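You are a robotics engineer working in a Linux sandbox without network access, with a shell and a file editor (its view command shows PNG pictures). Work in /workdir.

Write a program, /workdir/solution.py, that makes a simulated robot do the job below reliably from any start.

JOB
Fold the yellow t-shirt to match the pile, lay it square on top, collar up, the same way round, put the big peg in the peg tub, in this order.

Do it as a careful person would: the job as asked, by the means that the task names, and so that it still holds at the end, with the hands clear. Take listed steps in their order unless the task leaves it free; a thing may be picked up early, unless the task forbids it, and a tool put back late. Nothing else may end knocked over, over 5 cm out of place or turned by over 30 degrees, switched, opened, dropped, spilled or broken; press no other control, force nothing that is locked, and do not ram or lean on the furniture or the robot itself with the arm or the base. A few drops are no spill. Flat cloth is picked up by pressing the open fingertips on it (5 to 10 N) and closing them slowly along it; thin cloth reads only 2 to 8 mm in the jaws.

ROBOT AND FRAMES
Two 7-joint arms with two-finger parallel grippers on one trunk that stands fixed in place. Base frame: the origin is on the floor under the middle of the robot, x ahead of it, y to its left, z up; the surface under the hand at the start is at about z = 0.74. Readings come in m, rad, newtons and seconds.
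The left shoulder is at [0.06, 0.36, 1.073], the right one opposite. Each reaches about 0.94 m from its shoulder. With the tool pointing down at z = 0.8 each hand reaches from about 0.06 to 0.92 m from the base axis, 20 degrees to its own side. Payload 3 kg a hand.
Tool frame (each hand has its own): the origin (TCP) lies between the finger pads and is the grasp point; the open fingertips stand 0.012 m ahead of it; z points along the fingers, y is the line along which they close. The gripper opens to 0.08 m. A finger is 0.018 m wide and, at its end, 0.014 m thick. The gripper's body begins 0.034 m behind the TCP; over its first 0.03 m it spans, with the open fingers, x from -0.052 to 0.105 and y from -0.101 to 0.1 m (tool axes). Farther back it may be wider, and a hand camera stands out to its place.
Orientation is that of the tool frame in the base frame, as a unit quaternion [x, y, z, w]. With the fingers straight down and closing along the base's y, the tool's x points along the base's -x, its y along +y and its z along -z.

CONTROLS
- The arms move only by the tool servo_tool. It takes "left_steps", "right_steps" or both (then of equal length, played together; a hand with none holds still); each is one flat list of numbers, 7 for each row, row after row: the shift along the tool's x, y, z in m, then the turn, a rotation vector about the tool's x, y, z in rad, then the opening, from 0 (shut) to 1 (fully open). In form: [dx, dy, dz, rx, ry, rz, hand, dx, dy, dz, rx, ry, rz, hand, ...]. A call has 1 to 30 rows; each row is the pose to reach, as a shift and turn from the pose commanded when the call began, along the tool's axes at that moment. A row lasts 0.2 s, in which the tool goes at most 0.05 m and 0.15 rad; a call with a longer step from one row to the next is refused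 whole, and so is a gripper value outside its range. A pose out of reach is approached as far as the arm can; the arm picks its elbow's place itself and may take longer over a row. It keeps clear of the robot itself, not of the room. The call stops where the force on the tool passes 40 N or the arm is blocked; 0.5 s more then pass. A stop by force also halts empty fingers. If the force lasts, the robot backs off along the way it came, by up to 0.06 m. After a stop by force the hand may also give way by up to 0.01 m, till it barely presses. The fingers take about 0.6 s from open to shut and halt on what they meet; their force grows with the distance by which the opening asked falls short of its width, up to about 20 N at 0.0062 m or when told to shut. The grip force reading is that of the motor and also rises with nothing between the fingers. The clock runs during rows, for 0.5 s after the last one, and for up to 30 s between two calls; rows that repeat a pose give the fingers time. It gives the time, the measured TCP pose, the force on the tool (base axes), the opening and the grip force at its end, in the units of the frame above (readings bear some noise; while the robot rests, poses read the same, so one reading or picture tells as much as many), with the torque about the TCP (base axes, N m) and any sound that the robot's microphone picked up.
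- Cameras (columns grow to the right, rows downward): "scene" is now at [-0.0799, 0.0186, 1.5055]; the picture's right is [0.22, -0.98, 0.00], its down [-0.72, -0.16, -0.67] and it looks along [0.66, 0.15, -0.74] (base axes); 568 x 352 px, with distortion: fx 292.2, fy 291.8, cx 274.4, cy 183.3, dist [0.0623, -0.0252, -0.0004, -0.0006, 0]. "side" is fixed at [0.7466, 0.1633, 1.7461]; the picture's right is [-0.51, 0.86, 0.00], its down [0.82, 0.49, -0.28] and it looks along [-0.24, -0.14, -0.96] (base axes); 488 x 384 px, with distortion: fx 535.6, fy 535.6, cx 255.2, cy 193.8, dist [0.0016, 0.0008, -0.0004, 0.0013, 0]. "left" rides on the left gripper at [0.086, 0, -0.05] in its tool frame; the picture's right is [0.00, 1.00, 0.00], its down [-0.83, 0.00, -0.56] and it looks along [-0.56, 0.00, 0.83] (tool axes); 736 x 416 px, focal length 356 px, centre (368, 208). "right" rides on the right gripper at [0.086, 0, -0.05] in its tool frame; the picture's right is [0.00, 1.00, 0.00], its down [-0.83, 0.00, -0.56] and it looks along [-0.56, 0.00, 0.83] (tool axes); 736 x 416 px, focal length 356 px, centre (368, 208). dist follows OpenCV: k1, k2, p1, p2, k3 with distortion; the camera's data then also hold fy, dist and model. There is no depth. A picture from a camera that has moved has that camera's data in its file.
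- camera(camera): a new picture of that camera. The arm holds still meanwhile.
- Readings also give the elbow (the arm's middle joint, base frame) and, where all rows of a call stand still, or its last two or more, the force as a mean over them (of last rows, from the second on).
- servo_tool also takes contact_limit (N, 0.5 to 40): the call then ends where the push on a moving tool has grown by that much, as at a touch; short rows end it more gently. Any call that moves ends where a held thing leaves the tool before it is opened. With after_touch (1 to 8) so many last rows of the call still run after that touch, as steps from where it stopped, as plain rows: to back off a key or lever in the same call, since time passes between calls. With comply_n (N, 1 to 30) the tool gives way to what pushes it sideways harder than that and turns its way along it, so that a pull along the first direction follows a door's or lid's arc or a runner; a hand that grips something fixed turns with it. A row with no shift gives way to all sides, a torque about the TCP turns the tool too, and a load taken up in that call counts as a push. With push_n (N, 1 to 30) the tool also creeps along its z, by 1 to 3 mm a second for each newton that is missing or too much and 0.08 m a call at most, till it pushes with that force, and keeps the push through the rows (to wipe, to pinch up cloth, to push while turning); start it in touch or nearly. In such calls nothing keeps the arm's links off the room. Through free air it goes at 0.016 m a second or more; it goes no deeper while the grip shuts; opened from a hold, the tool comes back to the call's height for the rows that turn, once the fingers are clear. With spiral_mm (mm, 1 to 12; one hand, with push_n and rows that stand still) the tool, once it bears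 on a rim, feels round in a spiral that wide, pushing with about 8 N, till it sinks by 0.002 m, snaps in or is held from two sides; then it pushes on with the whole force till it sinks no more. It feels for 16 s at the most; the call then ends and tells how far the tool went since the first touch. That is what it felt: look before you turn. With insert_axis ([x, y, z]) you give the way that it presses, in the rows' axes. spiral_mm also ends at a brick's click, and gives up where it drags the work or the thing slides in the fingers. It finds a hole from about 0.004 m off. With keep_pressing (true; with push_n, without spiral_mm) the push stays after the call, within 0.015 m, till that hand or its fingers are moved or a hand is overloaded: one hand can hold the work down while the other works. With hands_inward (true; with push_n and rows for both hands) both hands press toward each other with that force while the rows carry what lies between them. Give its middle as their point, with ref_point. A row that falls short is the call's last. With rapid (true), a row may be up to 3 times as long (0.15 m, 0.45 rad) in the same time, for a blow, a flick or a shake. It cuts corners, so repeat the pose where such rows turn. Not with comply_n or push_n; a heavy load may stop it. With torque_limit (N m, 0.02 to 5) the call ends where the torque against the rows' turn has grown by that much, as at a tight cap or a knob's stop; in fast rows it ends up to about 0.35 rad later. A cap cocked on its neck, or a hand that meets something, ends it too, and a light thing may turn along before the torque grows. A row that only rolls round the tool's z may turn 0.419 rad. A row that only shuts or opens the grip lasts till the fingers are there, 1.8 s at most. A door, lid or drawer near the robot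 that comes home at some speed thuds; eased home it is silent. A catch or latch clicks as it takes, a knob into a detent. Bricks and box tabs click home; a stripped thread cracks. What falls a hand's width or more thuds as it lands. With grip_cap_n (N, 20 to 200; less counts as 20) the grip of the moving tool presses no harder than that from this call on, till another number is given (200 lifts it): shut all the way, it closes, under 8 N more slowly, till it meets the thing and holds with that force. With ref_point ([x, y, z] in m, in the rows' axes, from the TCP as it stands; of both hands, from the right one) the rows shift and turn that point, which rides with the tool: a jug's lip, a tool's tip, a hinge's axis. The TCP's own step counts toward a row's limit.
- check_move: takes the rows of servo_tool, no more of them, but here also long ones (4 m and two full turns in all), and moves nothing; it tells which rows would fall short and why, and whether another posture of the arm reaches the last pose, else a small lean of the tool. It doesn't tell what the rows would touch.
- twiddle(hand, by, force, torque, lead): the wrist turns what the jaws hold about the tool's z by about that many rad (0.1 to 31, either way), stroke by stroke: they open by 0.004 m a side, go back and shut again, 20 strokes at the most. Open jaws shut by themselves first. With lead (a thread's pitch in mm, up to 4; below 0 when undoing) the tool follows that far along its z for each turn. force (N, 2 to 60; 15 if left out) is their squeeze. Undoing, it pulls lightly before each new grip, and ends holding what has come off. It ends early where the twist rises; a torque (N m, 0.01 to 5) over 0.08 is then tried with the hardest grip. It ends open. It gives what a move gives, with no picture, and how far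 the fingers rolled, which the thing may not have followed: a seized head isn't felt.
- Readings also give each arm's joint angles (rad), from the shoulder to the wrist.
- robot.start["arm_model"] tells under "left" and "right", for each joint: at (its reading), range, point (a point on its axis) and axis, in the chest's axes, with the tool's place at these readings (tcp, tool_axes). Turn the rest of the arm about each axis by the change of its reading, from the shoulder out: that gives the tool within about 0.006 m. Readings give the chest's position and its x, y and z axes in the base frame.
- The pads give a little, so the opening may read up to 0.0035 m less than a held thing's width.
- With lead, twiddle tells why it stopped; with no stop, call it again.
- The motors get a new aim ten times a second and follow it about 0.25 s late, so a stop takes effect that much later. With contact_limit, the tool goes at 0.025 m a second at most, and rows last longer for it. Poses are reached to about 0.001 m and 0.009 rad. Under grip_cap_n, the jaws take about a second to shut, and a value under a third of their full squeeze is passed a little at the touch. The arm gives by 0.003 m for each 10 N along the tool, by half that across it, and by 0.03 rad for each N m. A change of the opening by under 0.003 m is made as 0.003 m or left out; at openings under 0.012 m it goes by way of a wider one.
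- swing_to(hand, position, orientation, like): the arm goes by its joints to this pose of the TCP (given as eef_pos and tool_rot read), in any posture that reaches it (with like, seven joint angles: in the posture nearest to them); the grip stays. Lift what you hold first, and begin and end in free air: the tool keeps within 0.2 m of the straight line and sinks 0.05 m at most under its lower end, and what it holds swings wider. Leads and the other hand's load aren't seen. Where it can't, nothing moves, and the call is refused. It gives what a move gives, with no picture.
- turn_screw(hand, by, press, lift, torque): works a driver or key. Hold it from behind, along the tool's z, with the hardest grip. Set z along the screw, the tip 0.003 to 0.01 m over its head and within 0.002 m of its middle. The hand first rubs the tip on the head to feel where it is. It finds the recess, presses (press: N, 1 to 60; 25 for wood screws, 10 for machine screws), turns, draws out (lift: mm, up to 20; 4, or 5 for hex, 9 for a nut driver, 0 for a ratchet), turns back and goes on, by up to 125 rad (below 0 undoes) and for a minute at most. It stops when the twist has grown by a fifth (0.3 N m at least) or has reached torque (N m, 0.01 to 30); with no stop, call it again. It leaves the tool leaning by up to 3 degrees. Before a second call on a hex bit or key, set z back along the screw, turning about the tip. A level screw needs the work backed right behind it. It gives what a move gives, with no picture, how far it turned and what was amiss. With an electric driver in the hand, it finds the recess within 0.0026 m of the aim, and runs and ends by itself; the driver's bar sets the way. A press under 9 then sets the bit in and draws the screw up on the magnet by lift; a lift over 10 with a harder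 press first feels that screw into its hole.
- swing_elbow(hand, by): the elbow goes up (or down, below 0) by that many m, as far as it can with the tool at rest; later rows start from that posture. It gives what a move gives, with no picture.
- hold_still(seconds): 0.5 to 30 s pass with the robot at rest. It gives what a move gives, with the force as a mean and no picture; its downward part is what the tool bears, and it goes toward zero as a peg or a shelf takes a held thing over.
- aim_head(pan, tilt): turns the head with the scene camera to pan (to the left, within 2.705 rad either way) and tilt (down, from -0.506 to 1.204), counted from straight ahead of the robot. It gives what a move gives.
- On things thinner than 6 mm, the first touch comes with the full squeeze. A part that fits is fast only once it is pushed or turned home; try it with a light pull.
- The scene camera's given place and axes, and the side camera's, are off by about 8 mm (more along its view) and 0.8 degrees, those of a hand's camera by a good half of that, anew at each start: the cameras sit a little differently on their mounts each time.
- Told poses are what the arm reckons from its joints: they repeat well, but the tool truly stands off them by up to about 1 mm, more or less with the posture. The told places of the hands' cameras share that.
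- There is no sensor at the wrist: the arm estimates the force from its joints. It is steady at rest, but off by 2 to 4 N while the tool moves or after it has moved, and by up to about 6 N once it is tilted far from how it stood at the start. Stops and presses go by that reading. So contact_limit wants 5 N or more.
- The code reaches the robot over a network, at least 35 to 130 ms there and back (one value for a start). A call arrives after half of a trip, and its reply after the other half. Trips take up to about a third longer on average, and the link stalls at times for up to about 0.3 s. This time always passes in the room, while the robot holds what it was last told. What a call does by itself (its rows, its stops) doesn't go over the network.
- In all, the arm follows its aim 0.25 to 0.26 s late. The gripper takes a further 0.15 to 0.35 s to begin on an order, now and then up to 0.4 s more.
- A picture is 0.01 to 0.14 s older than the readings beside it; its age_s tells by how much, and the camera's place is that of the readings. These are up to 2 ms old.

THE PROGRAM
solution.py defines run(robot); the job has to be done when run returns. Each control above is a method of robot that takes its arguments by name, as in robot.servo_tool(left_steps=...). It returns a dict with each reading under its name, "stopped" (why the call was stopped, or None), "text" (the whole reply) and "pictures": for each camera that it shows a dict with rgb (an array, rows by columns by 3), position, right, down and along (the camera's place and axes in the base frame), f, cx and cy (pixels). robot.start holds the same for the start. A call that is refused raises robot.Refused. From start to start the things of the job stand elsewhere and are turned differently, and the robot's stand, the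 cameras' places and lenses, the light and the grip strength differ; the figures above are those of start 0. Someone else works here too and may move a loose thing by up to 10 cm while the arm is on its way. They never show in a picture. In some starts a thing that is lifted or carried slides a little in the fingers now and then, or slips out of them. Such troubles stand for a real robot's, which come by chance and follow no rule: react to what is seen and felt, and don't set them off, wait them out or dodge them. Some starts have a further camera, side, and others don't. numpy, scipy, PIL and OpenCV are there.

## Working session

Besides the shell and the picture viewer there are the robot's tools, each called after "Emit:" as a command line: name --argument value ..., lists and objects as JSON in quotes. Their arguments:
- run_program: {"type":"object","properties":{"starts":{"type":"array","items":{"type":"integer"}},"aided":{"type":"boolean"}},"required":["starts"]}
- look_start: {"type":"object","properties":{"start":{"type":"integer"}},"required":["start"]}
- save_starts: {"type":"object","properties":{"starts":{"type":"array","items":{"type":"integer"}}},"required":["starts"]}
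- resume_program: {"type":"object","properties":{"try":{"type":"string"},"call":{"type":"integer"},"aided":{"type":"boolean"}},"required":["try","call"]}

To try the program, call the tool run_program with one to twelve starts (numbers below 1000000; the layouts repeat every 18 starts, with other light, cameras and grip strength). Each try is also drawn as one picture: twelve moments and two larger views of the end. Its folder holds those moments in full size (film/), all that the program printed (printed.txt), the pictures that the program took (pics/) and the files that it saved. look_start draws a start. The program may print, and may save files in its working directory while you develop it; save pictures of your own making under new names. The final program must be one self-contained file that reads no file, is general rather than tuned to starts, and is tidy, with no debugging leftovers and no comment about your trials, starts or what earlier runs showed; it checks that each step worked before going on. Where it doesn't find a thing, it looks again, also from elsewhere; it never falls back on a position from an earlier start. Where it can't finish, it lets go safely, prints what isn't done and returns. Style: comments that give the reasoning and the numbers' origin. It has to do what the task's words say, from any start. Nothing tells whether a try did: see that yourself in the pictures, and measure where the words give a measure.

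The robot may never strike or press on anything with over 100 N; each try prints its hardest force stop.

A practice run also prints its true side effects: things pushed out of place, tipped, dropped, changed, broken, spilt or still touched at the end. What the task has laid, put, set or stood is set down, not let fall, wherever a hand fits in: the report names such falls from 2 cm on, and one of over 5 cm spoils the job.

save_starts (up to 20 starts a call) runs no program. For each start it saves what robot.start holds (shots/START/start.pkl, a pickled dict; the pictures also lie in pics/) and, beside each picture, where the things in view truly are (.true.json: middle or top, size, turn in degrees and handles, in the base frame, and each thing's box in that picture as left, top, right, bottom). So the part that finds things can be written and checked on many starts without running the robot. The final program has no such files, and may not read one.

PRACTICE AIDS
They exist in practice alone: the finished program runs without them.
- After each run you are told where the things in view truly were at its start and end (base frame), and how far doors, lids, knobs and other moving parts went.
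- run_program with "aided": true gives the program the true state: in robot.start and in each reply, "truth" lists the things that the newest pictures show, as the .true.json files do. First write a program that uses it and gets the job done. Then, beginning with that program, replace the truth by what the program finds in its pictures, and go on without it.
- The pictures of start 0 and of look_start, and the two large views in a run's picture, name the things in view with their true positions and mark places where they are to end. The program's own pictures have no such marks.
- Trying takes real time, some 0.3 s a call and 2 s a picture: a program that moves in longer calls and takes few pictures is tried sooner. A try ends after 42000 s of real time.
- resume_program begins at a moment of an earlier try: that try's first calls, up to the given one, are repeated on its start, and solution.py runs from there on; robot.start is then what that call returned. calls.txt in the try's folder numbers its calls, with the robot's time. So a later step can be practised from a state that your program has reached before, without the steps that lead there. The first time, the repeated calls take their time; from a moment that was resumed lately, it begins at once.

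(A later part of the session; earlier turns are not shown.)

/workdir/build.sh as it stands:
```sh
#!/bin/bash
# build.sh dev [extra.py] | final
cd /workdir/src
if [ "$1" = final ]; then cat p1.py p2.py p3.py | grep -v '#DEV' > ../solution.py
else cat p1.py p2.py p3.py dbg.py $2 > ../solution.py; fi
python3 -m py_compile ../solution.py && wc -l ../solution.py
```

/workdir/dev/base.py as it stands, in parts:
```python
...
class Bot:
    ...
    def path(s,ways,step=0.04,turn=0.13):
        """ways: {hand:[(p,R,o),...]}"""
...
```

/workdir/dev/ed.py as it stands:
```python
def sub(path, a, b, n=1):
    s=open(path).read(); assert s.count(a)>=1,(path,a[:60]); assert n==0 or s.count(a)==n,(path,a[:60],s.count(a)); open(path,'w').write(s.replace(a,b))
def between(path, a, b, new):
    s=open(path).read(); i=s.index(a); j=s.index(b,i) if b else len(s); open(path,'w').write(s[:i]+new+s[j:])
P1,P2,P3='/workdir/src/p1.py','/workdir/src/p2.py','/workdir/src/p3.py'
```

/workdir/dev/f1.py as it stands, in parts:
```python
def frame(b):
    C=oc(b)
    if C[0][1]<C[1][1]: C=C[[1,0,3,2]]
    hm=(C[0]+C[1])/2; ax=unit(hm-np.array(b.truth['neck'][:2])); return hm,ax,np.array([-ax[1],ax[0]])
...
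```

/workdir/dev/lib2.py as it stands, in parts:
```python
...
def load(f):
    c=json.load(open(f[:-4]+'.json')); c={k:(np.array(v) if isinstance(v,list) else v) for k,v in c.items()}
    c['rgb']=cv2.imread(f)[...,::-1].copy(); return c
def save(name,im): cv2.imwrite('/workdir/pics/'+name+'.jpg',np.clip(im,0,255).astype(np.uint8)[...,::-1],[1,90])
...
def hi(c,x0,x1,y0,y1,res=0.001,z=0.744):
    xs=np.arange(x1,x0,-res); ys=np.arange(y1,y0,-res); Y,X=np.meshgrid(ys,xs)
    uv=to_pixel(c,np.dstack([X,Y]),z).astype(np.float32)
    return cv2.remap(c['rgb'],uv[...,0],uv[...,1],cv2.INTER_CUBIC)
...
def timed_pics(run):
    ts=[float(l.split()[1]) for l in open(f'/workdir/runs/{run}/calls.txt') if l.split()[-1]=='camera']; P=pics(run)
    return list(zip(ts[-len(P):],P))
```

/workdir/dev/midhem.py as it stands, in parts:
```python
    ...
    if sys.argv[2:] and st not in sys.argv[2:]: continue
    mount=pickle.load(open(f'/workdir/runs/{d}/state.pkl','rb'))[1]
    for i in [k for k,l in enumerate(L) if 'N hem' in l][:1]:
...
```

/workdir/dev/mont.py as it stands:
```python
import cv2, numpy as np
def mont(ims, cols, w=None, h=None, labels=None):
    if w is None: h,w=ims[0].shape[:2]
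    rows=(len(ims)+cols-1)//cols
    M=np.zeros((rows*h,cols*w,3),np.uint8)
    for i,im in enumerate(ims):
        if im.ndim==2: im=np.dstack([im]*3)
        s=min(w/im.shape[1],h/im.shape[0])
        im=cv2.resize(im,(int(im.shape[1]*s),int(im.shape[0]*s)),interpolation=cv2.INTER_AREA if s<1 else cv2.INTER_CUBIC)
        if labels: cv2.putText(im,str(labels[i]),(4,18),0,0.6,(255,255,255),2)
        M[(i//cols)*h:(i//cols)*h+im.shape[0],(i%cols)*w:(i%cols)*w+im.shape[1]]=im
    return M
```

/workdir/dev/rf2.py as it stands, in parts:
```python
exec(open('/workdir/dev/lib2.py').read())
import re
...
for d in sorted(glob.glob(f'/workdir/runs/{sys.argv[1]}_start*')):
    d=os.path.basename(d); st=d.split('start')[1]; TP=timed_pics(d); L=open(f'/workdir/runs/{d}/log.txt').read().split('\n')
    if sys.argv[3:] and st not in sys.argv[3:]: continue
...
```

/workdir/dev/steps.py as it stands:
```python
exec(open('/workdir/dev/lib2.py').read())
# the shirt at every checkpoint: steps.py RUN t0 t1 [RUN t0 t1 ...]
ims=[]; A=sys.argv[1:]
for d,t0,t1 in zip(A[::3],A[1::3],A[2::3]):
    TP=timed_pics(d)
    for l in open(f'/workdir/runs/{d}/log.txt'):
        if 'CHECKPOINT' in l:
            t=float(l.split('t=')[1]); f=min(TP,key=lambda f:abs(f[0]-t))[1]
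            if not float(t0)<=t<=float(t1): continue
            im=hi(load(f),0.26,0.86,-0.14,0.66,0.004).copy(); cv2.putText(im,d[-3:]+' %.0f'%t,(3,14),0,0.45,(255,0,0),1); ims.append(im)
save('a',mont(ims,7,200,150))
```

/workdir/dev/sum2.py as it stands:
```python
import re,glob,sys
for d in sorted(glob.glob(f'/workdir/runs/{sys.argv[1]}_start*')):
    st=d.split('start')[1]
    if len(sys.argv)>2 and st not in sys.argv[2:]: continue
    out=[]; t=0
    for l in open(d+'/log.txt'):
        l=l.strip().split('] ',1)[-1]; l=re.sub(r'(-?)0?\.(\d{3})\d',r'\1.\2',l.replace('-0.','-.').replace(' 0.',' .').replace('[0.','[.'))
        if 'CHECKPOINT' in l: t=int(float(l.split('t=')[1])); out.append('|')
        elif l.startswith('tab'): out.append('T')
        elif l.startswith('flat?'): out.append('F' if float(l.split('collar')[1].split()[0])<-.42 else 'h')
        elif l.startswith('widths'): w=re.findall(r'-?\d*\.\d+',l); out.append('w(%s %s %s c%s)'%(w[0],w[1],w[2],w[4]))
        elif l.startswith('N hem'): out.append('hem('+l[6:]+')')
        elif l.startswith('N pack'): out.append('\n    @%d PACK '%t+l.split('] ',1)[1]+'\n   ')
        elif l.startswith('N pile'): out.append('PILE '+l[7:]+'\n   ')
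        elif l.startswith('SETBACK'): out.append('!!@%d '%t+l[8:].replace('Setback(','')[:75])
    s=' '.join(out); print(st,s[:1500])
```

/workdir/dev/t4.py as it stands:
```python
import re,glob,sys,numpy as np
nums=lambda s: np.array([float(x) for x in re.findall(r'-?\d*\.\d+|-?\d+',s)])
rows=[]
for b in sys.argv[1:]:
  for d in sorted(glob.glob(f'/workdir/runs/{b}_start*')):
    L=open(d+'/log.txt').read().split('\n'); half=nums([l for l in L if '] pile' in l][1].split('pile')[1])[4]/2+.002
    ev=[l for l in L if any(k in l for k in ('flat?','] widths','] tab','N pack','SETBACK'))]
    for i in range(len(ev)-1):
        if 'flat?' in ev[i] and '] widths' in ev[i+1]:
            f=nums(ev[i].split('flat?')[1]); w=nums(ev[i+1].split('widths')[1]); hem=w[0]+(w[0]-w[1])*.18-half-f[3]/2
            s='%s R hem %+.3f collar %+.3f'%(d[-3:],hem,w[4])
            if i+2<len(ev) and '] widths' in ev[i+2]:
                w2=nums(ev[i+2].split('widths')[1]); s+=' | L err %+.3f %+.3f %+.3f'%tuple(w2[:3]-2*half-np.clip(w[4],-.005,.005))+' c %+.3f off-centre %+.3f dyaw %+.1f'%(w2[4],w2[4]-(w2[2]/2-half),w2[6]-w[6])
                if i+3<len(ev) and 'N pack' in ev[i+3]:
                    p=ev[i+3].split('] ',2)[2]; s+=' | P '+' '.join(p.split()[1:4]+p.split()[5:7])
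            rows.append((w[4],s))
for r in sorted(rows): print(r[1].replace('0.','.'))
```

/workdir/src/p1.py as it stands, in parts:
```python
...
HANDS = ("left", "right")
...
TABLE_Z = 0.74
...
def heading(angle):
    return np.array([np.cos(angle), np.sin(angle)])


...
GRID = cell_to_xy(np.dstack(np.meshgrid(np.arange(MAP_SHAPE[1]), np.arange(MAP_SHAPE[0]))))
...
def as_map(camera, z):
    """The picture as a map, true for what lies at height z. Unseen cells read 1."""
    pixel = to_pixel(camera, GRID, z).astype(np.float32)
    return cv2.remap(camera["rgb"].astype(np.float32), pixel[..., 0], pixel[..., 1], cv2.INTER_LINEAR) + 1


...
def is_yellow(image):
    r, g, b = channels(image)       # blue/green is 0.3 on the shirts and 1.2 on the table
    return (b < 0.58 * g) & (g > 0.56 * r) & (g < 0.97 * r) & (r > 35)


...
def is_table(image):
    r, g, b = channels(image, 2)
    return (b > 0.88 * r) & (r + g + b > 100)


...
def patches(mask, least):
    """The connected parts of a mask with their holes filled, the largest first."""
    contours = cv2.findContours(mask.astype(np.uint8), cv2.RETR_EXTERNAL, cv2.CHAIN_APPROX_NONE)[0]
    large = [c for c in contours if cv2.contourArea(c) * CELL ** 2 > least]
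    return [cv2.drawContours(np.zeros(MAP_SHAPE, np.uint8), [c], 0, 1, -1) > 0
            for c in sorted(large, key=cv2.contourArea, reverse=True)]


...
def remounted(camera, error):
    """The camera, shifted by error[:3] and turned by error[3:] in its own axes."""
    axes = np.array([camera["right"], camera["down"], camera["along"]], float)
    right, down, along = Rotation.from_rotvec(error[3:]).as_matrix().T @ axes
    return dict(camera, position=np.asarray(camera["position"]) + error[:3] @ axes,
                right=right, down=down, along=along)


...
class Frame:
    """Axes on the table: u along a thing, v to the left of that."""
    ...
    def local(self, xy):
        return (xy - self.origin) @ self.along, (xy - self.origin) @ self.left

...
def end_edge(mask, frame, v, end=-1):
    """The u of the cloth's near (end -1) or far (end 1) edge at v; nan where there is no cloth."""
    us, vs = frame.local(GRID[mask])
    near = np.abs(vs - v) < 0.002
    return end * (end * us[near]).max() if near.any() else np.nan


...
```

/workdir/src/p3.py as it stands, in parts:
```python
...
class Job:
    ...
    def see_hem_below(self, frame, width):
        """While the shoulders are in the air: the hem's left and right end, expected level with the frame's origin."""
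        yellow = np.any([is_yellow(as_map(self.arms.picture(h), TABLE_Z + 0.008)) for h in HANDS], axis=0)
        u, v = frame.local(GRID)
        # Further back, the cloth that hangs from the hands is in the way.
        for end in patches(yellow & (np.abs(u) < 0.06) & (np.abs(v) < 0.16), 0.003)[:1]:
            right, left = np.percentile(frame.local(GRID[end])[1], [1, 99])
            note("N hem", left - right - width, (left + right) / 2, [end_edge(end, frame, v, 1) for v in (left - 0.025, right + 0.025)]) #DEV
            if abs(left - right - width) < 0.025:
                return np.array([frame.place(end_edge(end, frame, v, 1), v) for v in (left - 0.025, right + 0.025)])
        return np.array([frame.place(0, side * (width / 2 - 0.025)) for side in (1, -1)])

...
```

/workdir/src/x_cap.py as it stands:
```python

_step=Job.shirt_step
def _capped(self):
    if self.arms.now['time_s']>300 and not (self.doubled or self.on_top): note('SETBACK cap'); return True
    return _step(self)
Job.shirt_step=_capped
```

```bash
cd /workdir; python3 dev/sum2.py 036 | cut -c1-420; python3 dev/t4.py 036; python3 dev/t2.py 036; grep -h "N grip" runs/036*/log.txt; python3 dev/fin2.py 036; cp pics/a.jpg pics/b.jpg; python3 dev/steps.py 036_start603 0 600; python3 - <<'E'
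import cv2,numpy as np
a=cv2.imread('/workdir/pics/a.jpg'); b=cv2.imread('/workdir/pics/b.jpg'); w=max(a.shape[1],b.shape[1])
p=lambda i: np.pad(i,((0,0),(0,w-i.shape[1]),(0,0)))
cv2.imwrite('/workdir/pics/a.jpg',np.vstack([p(b),p(a)]))
E
```

```text
594 T | T | h | F | w(.242 .257 .274 c.017) | w(.190 .185 .177 c.011) hem(.007 .012 [.009 .005]) | 
    @216 PACK -.000 .220 .190 .944 print [-.015 .006] collar [-.110 -.029 .003]
    PILE .001 .003 -.001 .005 print .018 .005
   
597 T | T | h | F | w(.251 .246 .261 c-.013) | w(.177 .166 .158 c-.013) hem(.068 .029 [-.043 .011]) | 
    @215 PACK -5.194 .213 .175 .925 print [-.020 -.000] collar [-.109 -.021 .003]
    PILE -.000 -.000 .002 -.004 print .010 -.001
   
603 T | T | h | F | w(.243 .253 .264 c.001) | w(.205 .195 .187 c.001) hem(.082 -.003 [.003 -.047]) | 
    @263 PACK -4.484 .219 .229 .845 print [-.014 -.016] collar [-.112 .023 .001]
    T !!@263 cap
597 R hem +.001 collar -.013 | L err -.002 -.013 -.020 c -.013 off-centre -.000 dyaw -3.4 | P .2135 .1758 .9250 [-.0202 -.0003]
603 R hem -.015 collar +.001 | L err +.009 -.001 -.010 c +.001 off-centre +.005 dyaw -.5 | P .2196 .2290 .8457 [-.0141 -.0168]
594 R hem -.013 collar +.017 | L err -.003 -.008 -.016 c +.011 off-centre +.017 dyaw -1.1 | P .2200 .1900 .9444 [-.0153 .0068]
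036 594 5  | hem+0.012 side+0.014 F10 o 9.9>9.2 air 1.01      | hem-0.003 side+0.007 F12 o10.1>8.5 air 1.01     
036 597 7  | hem+0.014 side+0.016 F14 o12.0>8.1 air 1.00      | hem+0.019 side+0.030 F14 o13.5>9.9 air 1.00     
[ 834] N grip [-0.0220 -0.0300] [0.0729 -0.0725] -0.0360 0.0500
[ 801] N grip [-0.0244 -0.0261] [0.0688 -0.0587] -0.0352 0.0437
```

View /workdir/pics/a.jpg

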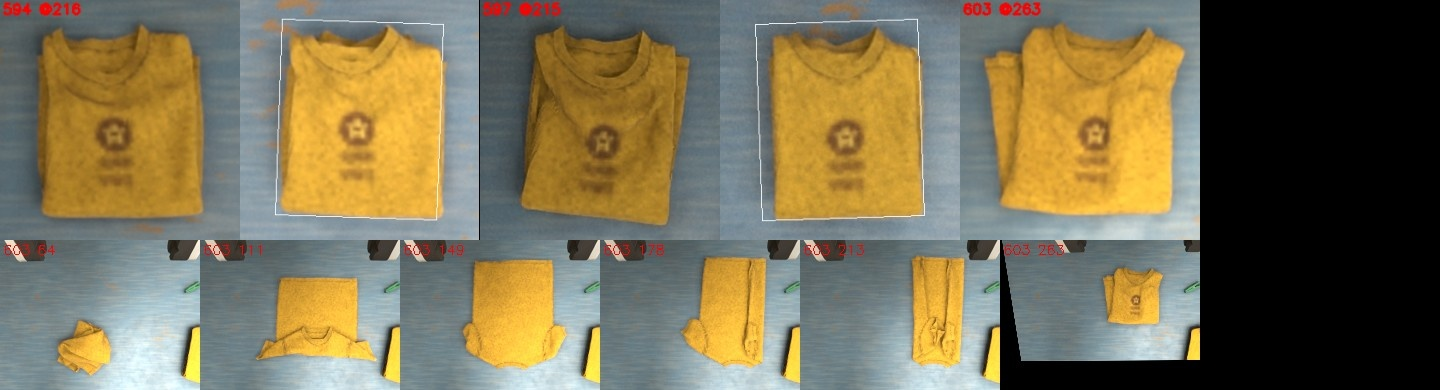

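```bash
cd /workdir; cat > dev/midhem2.py <<'E'
exec(open('/workdir/dev/lib2.py').read())
import re
nums=lambda s: np.array([float(x) for x in re.findall(r'-?\d*\.\d+|-?\d+',s)])
ims=[]
for d in sorted(sum([glob.glob(f'/workdir/runs/{b}_start*') for b in sys.argv[1:]],[])):
    d=os.path.basename(d); st=d.split('start')[1]; TP=timed_pics(d); L=open(f'/workdir/runs/{d}/log.txt').read().split('\n')
    mount=pickle.load(open(f'/workdir/runs/{d}/state.pkl','rb'))[1]
    for i in [k for k,l in enumerate(L) if 'N hem' in l]:
        e=nums(L[i].split('N hem')[1])
        if abs(e[0])<0.02: continue
        ml=[l for l in L[:i] if ' t=' in l][-1]; t=float(ml.split(' t=')[1].split()[0]); print(st,e,ml[10:200])
        k=next(k for k in range(i,len(L)) if 'CHECKP' in L[k])
        own=nums([l for l in L[:k] if 'TRUTH' in l][-1].split('TRUTH')[1])[:12].reshape(4,3); q=own[:2,:2].mean(0)
        for h in HANDS:
            c=remounted(load(min([f for f in TP if h in f[1][-10:]],key=lambda f:abs(f[0]-t))[1]),mount[h])
            im=hi(c,q[0]-.12,q[0]+.08,q[1]-.18,q[1]+.18,0.001,0.748).copy()
            for c in own[:2]: cv2.circle(im,tuple(int(x) for x in ((q+(.08,.18)-c[:2])/.001)[::-1]),3,(255,0,0),-1)
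            cv2.putText(im,st+h[0],(3,16),0,0.55,(255,0,0),2); ims.append(im)
save('a',mont(ims,4,360,200))
E
python3 dev/midhem2.py 034 036
```

```text
578 [0.0279 0.004  0.0073] move t=1372.5 l [0.589 0.167 0.905] F[-2  2  1] o2.3 g21 q[-0.   0.3  0.4  0.2]| r [0.581 0.016 0.905] F[-2 -1  1] o2.5 g21 q[0.4 0.4 0.2 0.1]| 
581 [ 0.058  -0.0235  0.    ] ove t=549.9 l [0.581 0.172 0.908] F[-1  1  2] o2.3 g22 q[0.  0.2 0.3 0.2]| r [0.579 0.021 0.907] F[1 0 1] o2.0 g25 q[0.4 0.4 0.2 0.1]| 
581 [ 0.108  -0.0017 -0.0034] ove t=912.9 l [0.581 0.166 0.911] F[0 0 1] o2.2 g23 q[-0.4  0.3  0.7  0. ]| r [0.585 0.031 0.91 ] F[0 1 2] o3.2 g21 q[0.4 0.5 0.2 0.1]| 
597 [ 0.0685  0.0295 -0.0436  0.011 ] ove t=201.8 l [0.591 0.171 0.908] F[-1  0  1] o2.4 g15 q[-0.3  0.3  0.6  0.1]| r [0.576 0.029 0.91 ] F[-1  1  2] o4.8 g17 q[0.4 0.4 0.2 0.1]| 
603 [ 0.0824 -0.003   0.0034 -0.0473] ove t=250.1 l [0.583 0.189 0.903] F[-1 -2  0] o2.5 g20 q[-0.   0.2  0.3  0.2]| r [0.579 0.033 0.904] F[1 0 0] o2.5 g19 q[0.4 0.5 0.3 0.1]| 
```

View /workdir/pics/a.jpg

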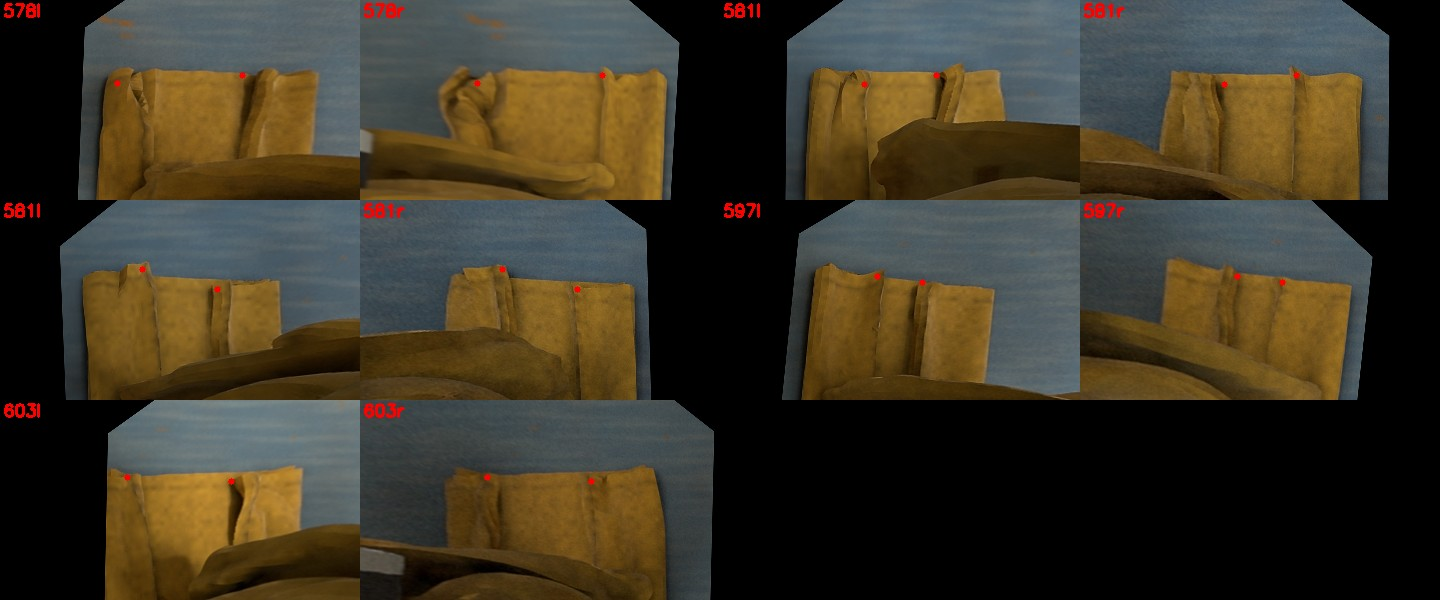

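```bash
cd /workdir; cat > /tmp/e6.py <<'E'
exec(open('/workdir/dev/ed.py').read())
between(P3,'        yellow = np.any([is_yellow(as_map(self.arms.picture(h)','            right, left = np.percentile(frame.local(GRID[end])','''        images = [as_map(self.arms.picture(hand), TABLE_Z + 0.008) for hand in HANDS]
        u, v = frame.local(GRID)
        # The cloth that hangs from the hands hides the table in one view or the other, and all but the hem's last 0.03 m.
        yellow = np.any([is_yellow(image) for image in images], 0) & ~np.any([is_table(image) for image in images], 0)
        yellow &= (np.abs(u) < 0.06) & (np.abs(v) < 0.16)
        for end in patches(yellow & (u > end_edge(yellow, frame, 0, 1) - 0.028), 0.002)[:1]:
''')
E
python3 /tmp/e6.py; cat > /tmp/t.py <<'E'
exec(open('/workdir/dev/lib2.py').read())
import re
nums=lambda s: np.array([float(x) for x in re.findall(r'-?\d*\.\d+|-?\d+',s)])
for d in sorted(sum([glob.glob(f'/workdir/runs/{b}_start*') for b in ('034','036')],[])):
    d=os.path.basename(d); st=d.split('start')[1]; TP=timed_pics(d); L=open(f'/workdir/runs/{d}/log.txt').read().split('\n')
    mount=pickle.load(open(f'/workdir/runs/{d}/state.pkl','rb'))[1]
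    for i in [k for k,l in enumerate(L) if 'N hem' in l]:
        ml=[l for l in L[:i] if ' t=' in l][-1]; t=float(ml.split(' t=')[1].split()[0])
        w=nums([l for l in L[:i] if '] widths' in l][-1].split('widths')[1])
        k=next(k for k in range(i,len(L)) if 'CHECKP' in L[k])
        own=nums([l for l in L[:k] if 'TRUTH' in l][-1].split('TRUTH')[1])[:12].reshape(4,3); q=own[:2,:2].mean(0)
        class A:
            def picture(s,h): return remounted(load(min([f for f in TP if h in f[1][-10:]],key=lambda f:abs(f[0]-t))[1]),mount[h])
        J=Job.__new__(Job); J.arms=A(); out=[]
        def note(*a): out.append(a)
        e=J.see_hem_below(Frame(q+(.01,-.01),heading(np.radians(w[6]))),w[0])
        print(st,'dw %+.3f'%out[0][1],np.round(e.mean(0)-q,3),'skew %+.3f'%(e[0,0]-e[1,0]))
E
python3 /tmp/t.py | paste - -
```

```text
576 dw -0.000 [0.003 0.009] skew +0.006	578 dw -0.001 [ 0.007 -0.005] skew +0.006
578 dw +0.002 [ 0.01  -0.005] skew +0.002	578 dw +0.005 [ 0.008 -0.026] skew +0.004
578 dw -0.001 [ 0.002 -0.001] skew +0.018	580 dw +0.000 [ 0.007 -0.008] skew +0.006
580 dw -0.001 [0.012 0.008] skew -0.004	580 dw +0.000 [0.015 0.005] skew +0.006
581 dw -0.002 [ 0.007 -0.005] skew +0.002	581 dw -0.005 [ 0.004 -0.   ] skew +0.014
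581 dw -0.000 [0.003 0.004] skew +0.004	582 dw -0.002 [0.005 0.003] skew -0.004
584 dw -0.001 [0.009 0.001] skew +0.016	585 dw +0.003 [ 0.003 -0.002] skew +0.018
586 dw -0.001 [ 0.003 -0.007] skew +0.006	586 dw -0.001 [-0.002 -0.001] skew -0.004
588 dw -0.002 [ 0.002 -0.   ] skew +0.006	589 dw -0.005 [ 0.008 -0.011] skew +0.010
589 dw -0.004 [ 0.011 -0.001] skew +0.024	592 dw -0.002 [ 0.007 -0.005] skew +0.010
593 dw +0.002 [ 0.005 -0.005] skew +0.020	593 dw -0.002 [0.004 0.003] skew +0.004
594 dw -0.000 [ 0.005 -0.01 ] skew +0.008	597 dw +0.003 [ 0.005 -0.002] skew +0.018
603 dw +0.002 [ 0.01  -0.015] skew -0.000	
```

```bash
cd /workdir; ./build.sh dev x_cap.py
```

```text
1374 ../solution.py
```

Emit:
run_program --starts '[595,599,602,603,605,607,608,611]' --aided true

```text
start 595: the program ran to its end; ended at 352 s after 160 calls; force stops 0; side effects: none; picture: runs/037_start595/film.png
truly, at the start (base frame, m): yellow t-shirt middle [0.578, 0.22, 0.762], its own corners (two of the hem, then the upper outer ends) [[0.542, 0.178, 0.743], [0.579, 0.227, 0.742], [0.634, 0.178, 0.741], [0.49, 0.306, 0.741]], the middle of its top edge [0.605, 0.271, 0.742], 22% lying open; big peg middle [0.707, -0.155, 0.748], turned -16.0 degrees; peg tub top [0.68, -0.37, 0.744], turned -90.0 degrees; folded yellow t-shirt middle [0.459, -0.298, 0.771], turned -87.0 degrees; folded yellow t-shirt middle [0.46, -0.305, 0.75], turned -89.0 degrees; peg tub middle [0.68, -0.37, 0.765], turned -90.0 degrees
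truly, at the end (base frame, m): yellow t-shirt middle [0.452, -0.304, 0.797], its own corners (two of the hem, then the upper outer ends) [[0.523, -0.248, 0.791], [0.533, -0.333, 0.785], [0.482, -0.356, 0.799], [0.467, -0.258, 0.797]], the middle of its top edge [0.578, -0.298, 0.782], 29% lying open; big peg middle [0.681, -0.371, 0.752], turned -33.0 degrees; peg tub top [0.68, -0.37, 0.744], turned -90.0 degrees

start 599: the program ran to its end; ended at 312 s after 152 calls; force stops 0; side effects: none; picture: runs/037_start599/film.png
truly, at the start (base frame, m): yellow t-shirt middle [0.539, 0.324, 0.762], its own corners (two of the hem, then the upper outer ends) [[0.485, 0.312, 0.743], [0.544, 0.329, 0.742], [0.559, 0.257, 0.741], [0.518, 0.446, 0.742]], the middle of its top edge [0.591, 0.35, 0.742], 22% lying open; big peg middle [0.831, -0.209, 0.748], turned 159.0 degrees; peg tub top [0.73, -0.32, 0.744], turned -90.0 degrees; folded yellow t-shirt middle [0.52, -0.198, 0.771], turned -88.0 degrees; folded yellow t-shirt middle [0.52, -0.205, 0.75], turned -90.0 degrees; peg tub middle [0.73, -0.32, 0.765], turned -90.0 degrees
truly, at the end (base frame, m): yellow t-shirt middle [0.515, -0.191, 0.796], its own corners (two of the hem, then the upper outer ends) [[0.603, -0.138, 0.79], [0.595, -0.245, 0.787], [0.544, -0.17, 0.792], [0.512, -0.139, 0.796]], the middle of its top edge [0.632, -0.171, 0.783], 29% lying open; big peg middle [0.729, -0.32, 0.752], turned -46.0 degrees; peg tub top [0.73, -0.32, 0.744], turned -90.0 degrees

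start 602: the program ran to its end; ended at 328 s after 155 calls; force stops 1, the hardest at 52 N; side effects: none; picture: runs/037_start602/film.png
truly, at the start (base frame, m): yellow t-shirt middle [0.487, 0.113, 0.762], its own corners (two of the hem, then the upper outer ends) [[0.432, 0.105, 0.743], [0.492, 0.117, 0.742], [0.5, 0.044, 0.741], [0.478, 0.235, 0.742]], the middle of its top edge [0.541, 0.133, 0.742], 22% lying open; big peg middle [0.595, -0.121, 0.748], turned 50.0 degrees; peg tub top [0.63, -0.47, 0.744], turned -90.0 degrees; folded yellow t-shirt middle [0.424, -0.367, 0.771], turned -90.0 degrees; folded yellow t-shirt middle [0.423, -0.376, 0.75], turned -93.0 degrees; peg tub middle [0.63, -0.47, 0.765], turned -90.0 degrees
truly, at the end (base frame, m): yellow t-shirt middle [0.49, 0.089, 0.758], its own corners (two of the hem, then the upper outer ends) [[0.499, 0.019, 0.746], [0.421, -0.059, 0.743], [0.545, 0.011, 0.765], [0.527, 0.132, 0.747]], the middle of its top edge [0.504, 0.196, 0.745], 31% lying open; big peg middle [0.634, -0.471, 0.752], turned 155.0 degrees; peg tub top [0.63, -0.47, 0.744], turned -90.0 degrees

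start 603: the program ran to its end; ended at 343 s after 165 calls; force stops 0; side effects: none; picture: runs/037_start603/film.png
truly, at the start (base frame, m): yellow t-shirt middle [0.433, 0.315, 0.762], its own corners (two of the hem, then the upper outer ends) [[0.382, 0.292, 0.743], [0.437, 0.32, 0.742], [0.464, 0.252, 0.741], [0.39, 0.43, 0.742]], the middle of its top edge [0.479, 0.349, 0.742], 22% lying open; big peg middle [0.616, -0.028, 0.748], turned 124.0 degrees; peg tub top [0.58, -0.37, 0.744], turned -90.0 degrees; folded yellow t-shirt middle [0.402, -0.166, 0.771], turned -103.0 degrees; folded yellow t-shirt middle [0.399, -0.176, 0.75], turned -106.0 degrees; peg tub middle [0.58, -0.37, 0.765], turned -90.0 degrees
truly, at the end (base frame, m): yellow t-shirt middle [0.47, 0.224, 0.748], its own corners (two of the hem, then the upper outer ends) [[0.622, 0.12, 0.742], [0.388, -0.027, 0.769], [0.618, 0.175, 0.748], [0.48, 0.443, 0.742]], the middle of its top edge [0.479, 0.385, 0.747], 55% lying open; big peg middle [0.581, -0.372, 0.752], turned 94.0 degrees; peg tub top [0.58, -0.37, 0.744], turned -90.0 degrees

start 605: the program ran to its end; ended at 310 s after 144 calls; force stops 0; side effects: none; picture: runs/037_start605/film.png
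truly, at the start (base frame, m): yellow t-shirt middle [0.56, 0.16, 0.762], its own corners (two of the hem, then the upper outer ends) [[0.521, 0.12, 0.743], [0.562, 0.167, 0.742], [0.613, 0.114, 0.741], [0.478, 0.252, 0.742]], the middle of its top edge [0.591, 0.209, 0.742], 22% lying open; big peg middle [0.563, -0.169, 0.748], turned -4.0 degrees; peg tub top [0.63, -0.47, 0.744], turned -90.0 degrees; folded yellow t-shirt middle [0.403, -0.406, 0.771], turned -88.0 degrees; folded yellow t-shirt middle [0.402, -0.414, 0.75], turned -90.0 degrees; peg tub middle [0.63, -0.47, 0.765], turned -90.0 degrees
truly, at the end (base frame, m): yellow t-shirt middle [0.394, -0.399, 0.795], its own corners (two of the hem, then the upper outer ends) [[0.485, -0.379, 0.797], [0.479, -0.426, 0.791], [0.401, -0.427, 0.797], [0.375, -0.342, 0.797]], the middle of its top edge [0.492, -0.391, 0.783], 26% lying open; big peg middle [0.631, -0.467, 0.752], turned 153.0 degrees; peg tub top [0.63, -0.47, 0.744], turned -90.0 degrees

start 607: the program ran to its end; ended at 348 s after 160 calls; force stops 0; side effects: none; picture: runs/037_start607/film.png
truly, at the start (base frame, m): yellow t-shirt middle [0.473, 0.352, 0.762], its own corners (two of the hem, then the upper outer ends) [[0.431, 0.315, 0.743], [0.475, 0.358, 0.742], [0.522, 0.302, 0.741], [0.397, 0.449, 0.742]], the middle of its top edge [0.506, 0.399, 0.742], 22% lying open; big peg middle [0.579, -0.128, 0.748], turned -101.0 degrees; peg tub top [0.63, -0.32, 0.744], turned -90.0 degrees; folded yellow t-shirt middle [0.399, -0.242, 0.771], turned -88.0 degrees; folded yellow t-shirt middle [0.398, -0.25, 0.75], turned -91.0 degrees; peg tub middle [0.63, -0.32, 0.765], turned -90.0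 degrees
truly, at the end (base frame, m): yellow t-shirt middle [0.395, -0.243, 0.794], its own corners (two of the hem, then the upper outer ends) [[0.479, -0.211, 0.792], [0.488, -0.279, 0.794], [0.403, -0.307, 0.798], [0.421, -0.232, 0.786]], the middle of its top edge [0.501, -0.244, 0.783], 29% lying open; big peg middle [0.632, -0.32, 0.752], turned -26.0 degrees; peg tub top [0.63, -0.32, 0.744], turned -90.0 degrees

start 608: the program ran to its end; ended at 375 s after 172 calls; force stops 0; side effects: none; picture: runs/037_start608/film.png
truly, at the start (base frame, m): yellow t-shirt middle [0.398, 0.307, 0.762], its own corners (two of the hem, then the upper outer ends) [[0.347, 0.285, 0.743], [0.402, 0.312, 0.742], [0.429, 0.244, 0.741], [0.356, 0.423, 0.742]], the middle of its top edge [0.444, 0.341, 0.742], 22% lying open; big peg middle [0.676, 0.022, 0.748], turned -56.0 degrees; peg tub top [0.58, -0.27, 0.744], turned -90.0 degrees; peg tub middle [0.58, -0.27, 0.765], turned -90.0 degrees; folded yellow t-shirt middle [0.367, -0.24, 0.771], turned -83.0 degrees; folded yellow t-shirt middle [0.37, -0.244, 0.75], turned -86.0 degrees
truly, at the end (base frame, m): yellow t-shirt middle [0.357, -0.245, 0.795], its own corners (two of the hem, then the upper outer ends) [[0.441, -0.198, 0.799], [0.438, -0.266, 0.795], [0.375, -0.298, 0.791], [0.362, -0.2, 0.795]], the middle of its top edge [0.448, -0.227, 0.785], 27% lying open; big peg middle [0.582, -0.27, 0.752], turned 175.0 degrees; peg tub top [0.58, -0.27, 0.744], turned -90.0 degrees

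start 611: the program ran to its end; ended at 401 s after 183 calls; force stops 0; side effects: none; picture: runs/037_start611/film.png
truly, at the start (base frame, m): yellow t-shirt middle [0.627, 0.283, 0.762], its own corners (two of the hem, then the upper outer ends) [[0.572, 0.272, 0.743], [0.632, 0.288, 0.742], [0.645, 0.216, 0.741], [0.609, 0.405, 0.742]], the middle of its top edge [0.679, 0.308, 0.742], 22% lying open; big peg middle [0.811, -0.098, 0.748], turned -65.0 degrees; peg tub top [0.73, -0.32, 0.744], turned -90.0 degrees; folded yellow t-shirt middle [0.52, -0.155, 0.771], turned -88.0 degrees; folded yellow t-shirt middle [0.52, -0.162, 0.75], turned -90.0 degrees; peg tub middle [0.73, -0.32, 0.765], turned -90.0 degrees
truly, at the end (base frame, m): yellow t-shirt middle [0.51, -0.153, 0.794], its own corners (two of the hem, then the upper outer ends) [[0.586, -0.102, 0.795], [0.593, -0.186, 0.79], [0.511, -0.218, 0.794], [0.522, -0.081, 0.791]], the middle of its top edge [0.6, -0.156, 0.784], 27% lying open; big peg middle [0.73, -0.32, 0.752], turned -81.0 degrees; peg tub top [0.73, -0.321, 0.744], turned -90.0 degrees
```

```bash
cd /workdir; python3 dev/sum2.py 037 | cut -c1-420; python3 dev/t4.py 037; python3 dev/t2.py 037; python3 dev/fin2.py 037
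```

```text
595 T | T | | h | F | w(.247 .246 .258 c-.013) | w(.184 .184 .180 c-.005) hem(.004 -.004 [.006 .013]) | 
    @260 PACK -.774 .215 .185 .938 print [-.018 -.005] collar [-.109 .007 .001]
    PILE -.003 .011 -.008 -.000 print .031 -.012
   
599 T | T | h | F | w(.250 .260 .272 c.013) | w(.200 .194 .185 c.013) hem(.000 .013 [.007 .003]) | 
    @231 PACK .000 .220 .202 .920 print [-.019 .011] collar [-.112 -.019 .002]
    PILE .002 .018 -.003 .015 print .023 .011
   
602 T | T | h | F | w(.246 .247 .264 c-.001) | w(.185 .182 .176 c-.001) hem(.001 .008 [.005 .005]) | 
    @216 PACK -1.468 .219 .181 .943 print [-.019 -.003] collar [-.109 .009 .001]
    PILE -.026 -.002 .002 .074 print .018 -.003
    | !!@265 'a move was stopped: stopped in row 5 (right hand): the force on the tool p PILE .002 -.004 .004 -.002 print .000 .001
   
603 T | T | h | F | w(.253 .249 .264 c-.013) | w(.188 .185 .183 c-.007) hem(.004 -.005 [.005 .006]) | 
    @257 PACK -.000 .208 .212 .879 print [-.019 -.005] collar [-.107 .003 .005]
    T !!@257 cap
605 T | T | h | F | w(.248 .249 .269 c-.003) | w(.181 .169 .160 c-.007) hem(.000 .010 [.011 .008]) | 
    @227 PACK -3.503 .221 .178 .935 print [-.013 .006] collar [-.111 -.013 .002]
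    PILE .002 .000 .002 .002 print .017 .006
   
607 T | T | h | F | w(.242 .243 .258 c-.013) | w(.186 .185 .184 c-.005) hem(.004 -.007 [.003 .006]) | 
    @261 PACK .000 .210 .198 .928 print [-.023 -.005] collar [-.109 .003 .003]
    PILE .004 .002 -.008 .014 print .014 -.007
   
608 T | T | h | F | w(.249 .249 .270 c-.007) | w(.190 .182 .175 c-.005) hem(.002 .004 [.009 .006]) | 
    @283 PACK 2.290 .220 .186 .927 print [-.020 -.000] collar [-.109 -.005 .001]
    PILE .000 -.001 -.007 -.001 print .016 -.006
   
611 T | T | | T | h | F | w(.246 .244 .262 c-.007) | w(.204 .195 .182 c-.011) hem(-.001 .004 [.007 .009]) | 
    @319 PACK -2.202 .221 .197 .923 print [-.014 -.004] collar [-.113 .005 .001]
    PILE .001 .005 -.005 .009 print .020 -.007
   
595 R hem -.001 collar -.013 | L err +.002 +.002 -.001 c -.005 off-centre -.002 dyaw +.6 | P .2158 .1856 .9388 [-.0180 -.0059]
603 R hem -.002 collar -.013 | L err -.003 -.006 -.008 c -.007 off-centre -.001 dyaw +.4 | P .2080 .2120 .8795 [-.0193 -.0053]
607 R hem -.010 collar -.013 | L err +.003 +.002 +.001 c -.005 off-centre -.003 dyaw +.7 | P .2100 .1980 .9281 [-.0233 -.0059]
608 R hem -.006 collar -.007 | L err +.003 -.005 -.012 c -.005 off-centre +.004 dyaw -1.2 | P .2209 .1866 .9272 [-.0200 -.0003]
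611 R hem -.007 collar -.007 | L err +.015 +.006 -.007 c -.011 off-centre -.005 dyaw -1.0 | P .2211 .1978 .9238 [-.0144 -.0040]
605 R hem -.001 collar -.003 | L err +.002 -.010 -.019 c -.007 off-centre +.004 dyaw -4.3 | P .2218 .1784 .9355 [-.0134 .0060]
602 R hem -.005 collar -.001 | L err +.002 -.001 -.006 c -.001 off-centre +.003 dyaw -.1 | P .2199 .1816 .9432 [-.0192 -.0034]
599 R hem -.006 collar +.013 | L err +.004 -.003 -.011 c +.013 off-centre +.016 dyaw -2.6 | P .2200 .2020 .9203 [-.0196 .0111]
037 595 7  | hem-0.002 side+0.014 F14 o12.1>6.2 air 1.00      | hem+0.005 side+0.025 F13 o12.0>7.5 air 1.01     
037 599 7  | hem+0.013 side+0.019 F17 o24.1>7.1 air 1.01      | hem-0.005 side+0.017 F16 o24.1>6.7 air 1.00     
037 602 5  | hem+0.005 side+0.018 F15 o 8.2>7.0 air 0.75 MISS | hem+0.001 side+0.020 F12 o10.9>6.6 air 0.75 MISS
037 605 5  | hem-0.001 side+0.012 F12 o10.9>8.3 air 1.02      | hem+0.000 side+0.006 F 9 o10.6>9.1 air 1.01     
037 607 7  | hem+0.006 side+0.037 F12 o14.0>5.9 air 1.01      | hem+0.007 side+0.028 F16 o13.4>5.6 air 1.01     
037 608 7  | hem+0.013 side+0.020 F19 o15.6>6.8 air 1.01      | hem+0.000 side+0.010 F13 o12.9>7.5 air 1.01     
037 611 7  | hem-0.003 side+0.007 F14 o17.4>8.1 air 1.00      | hem+0.002 side+0.019 F14 o21.5>7.4 air 1.00     
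```

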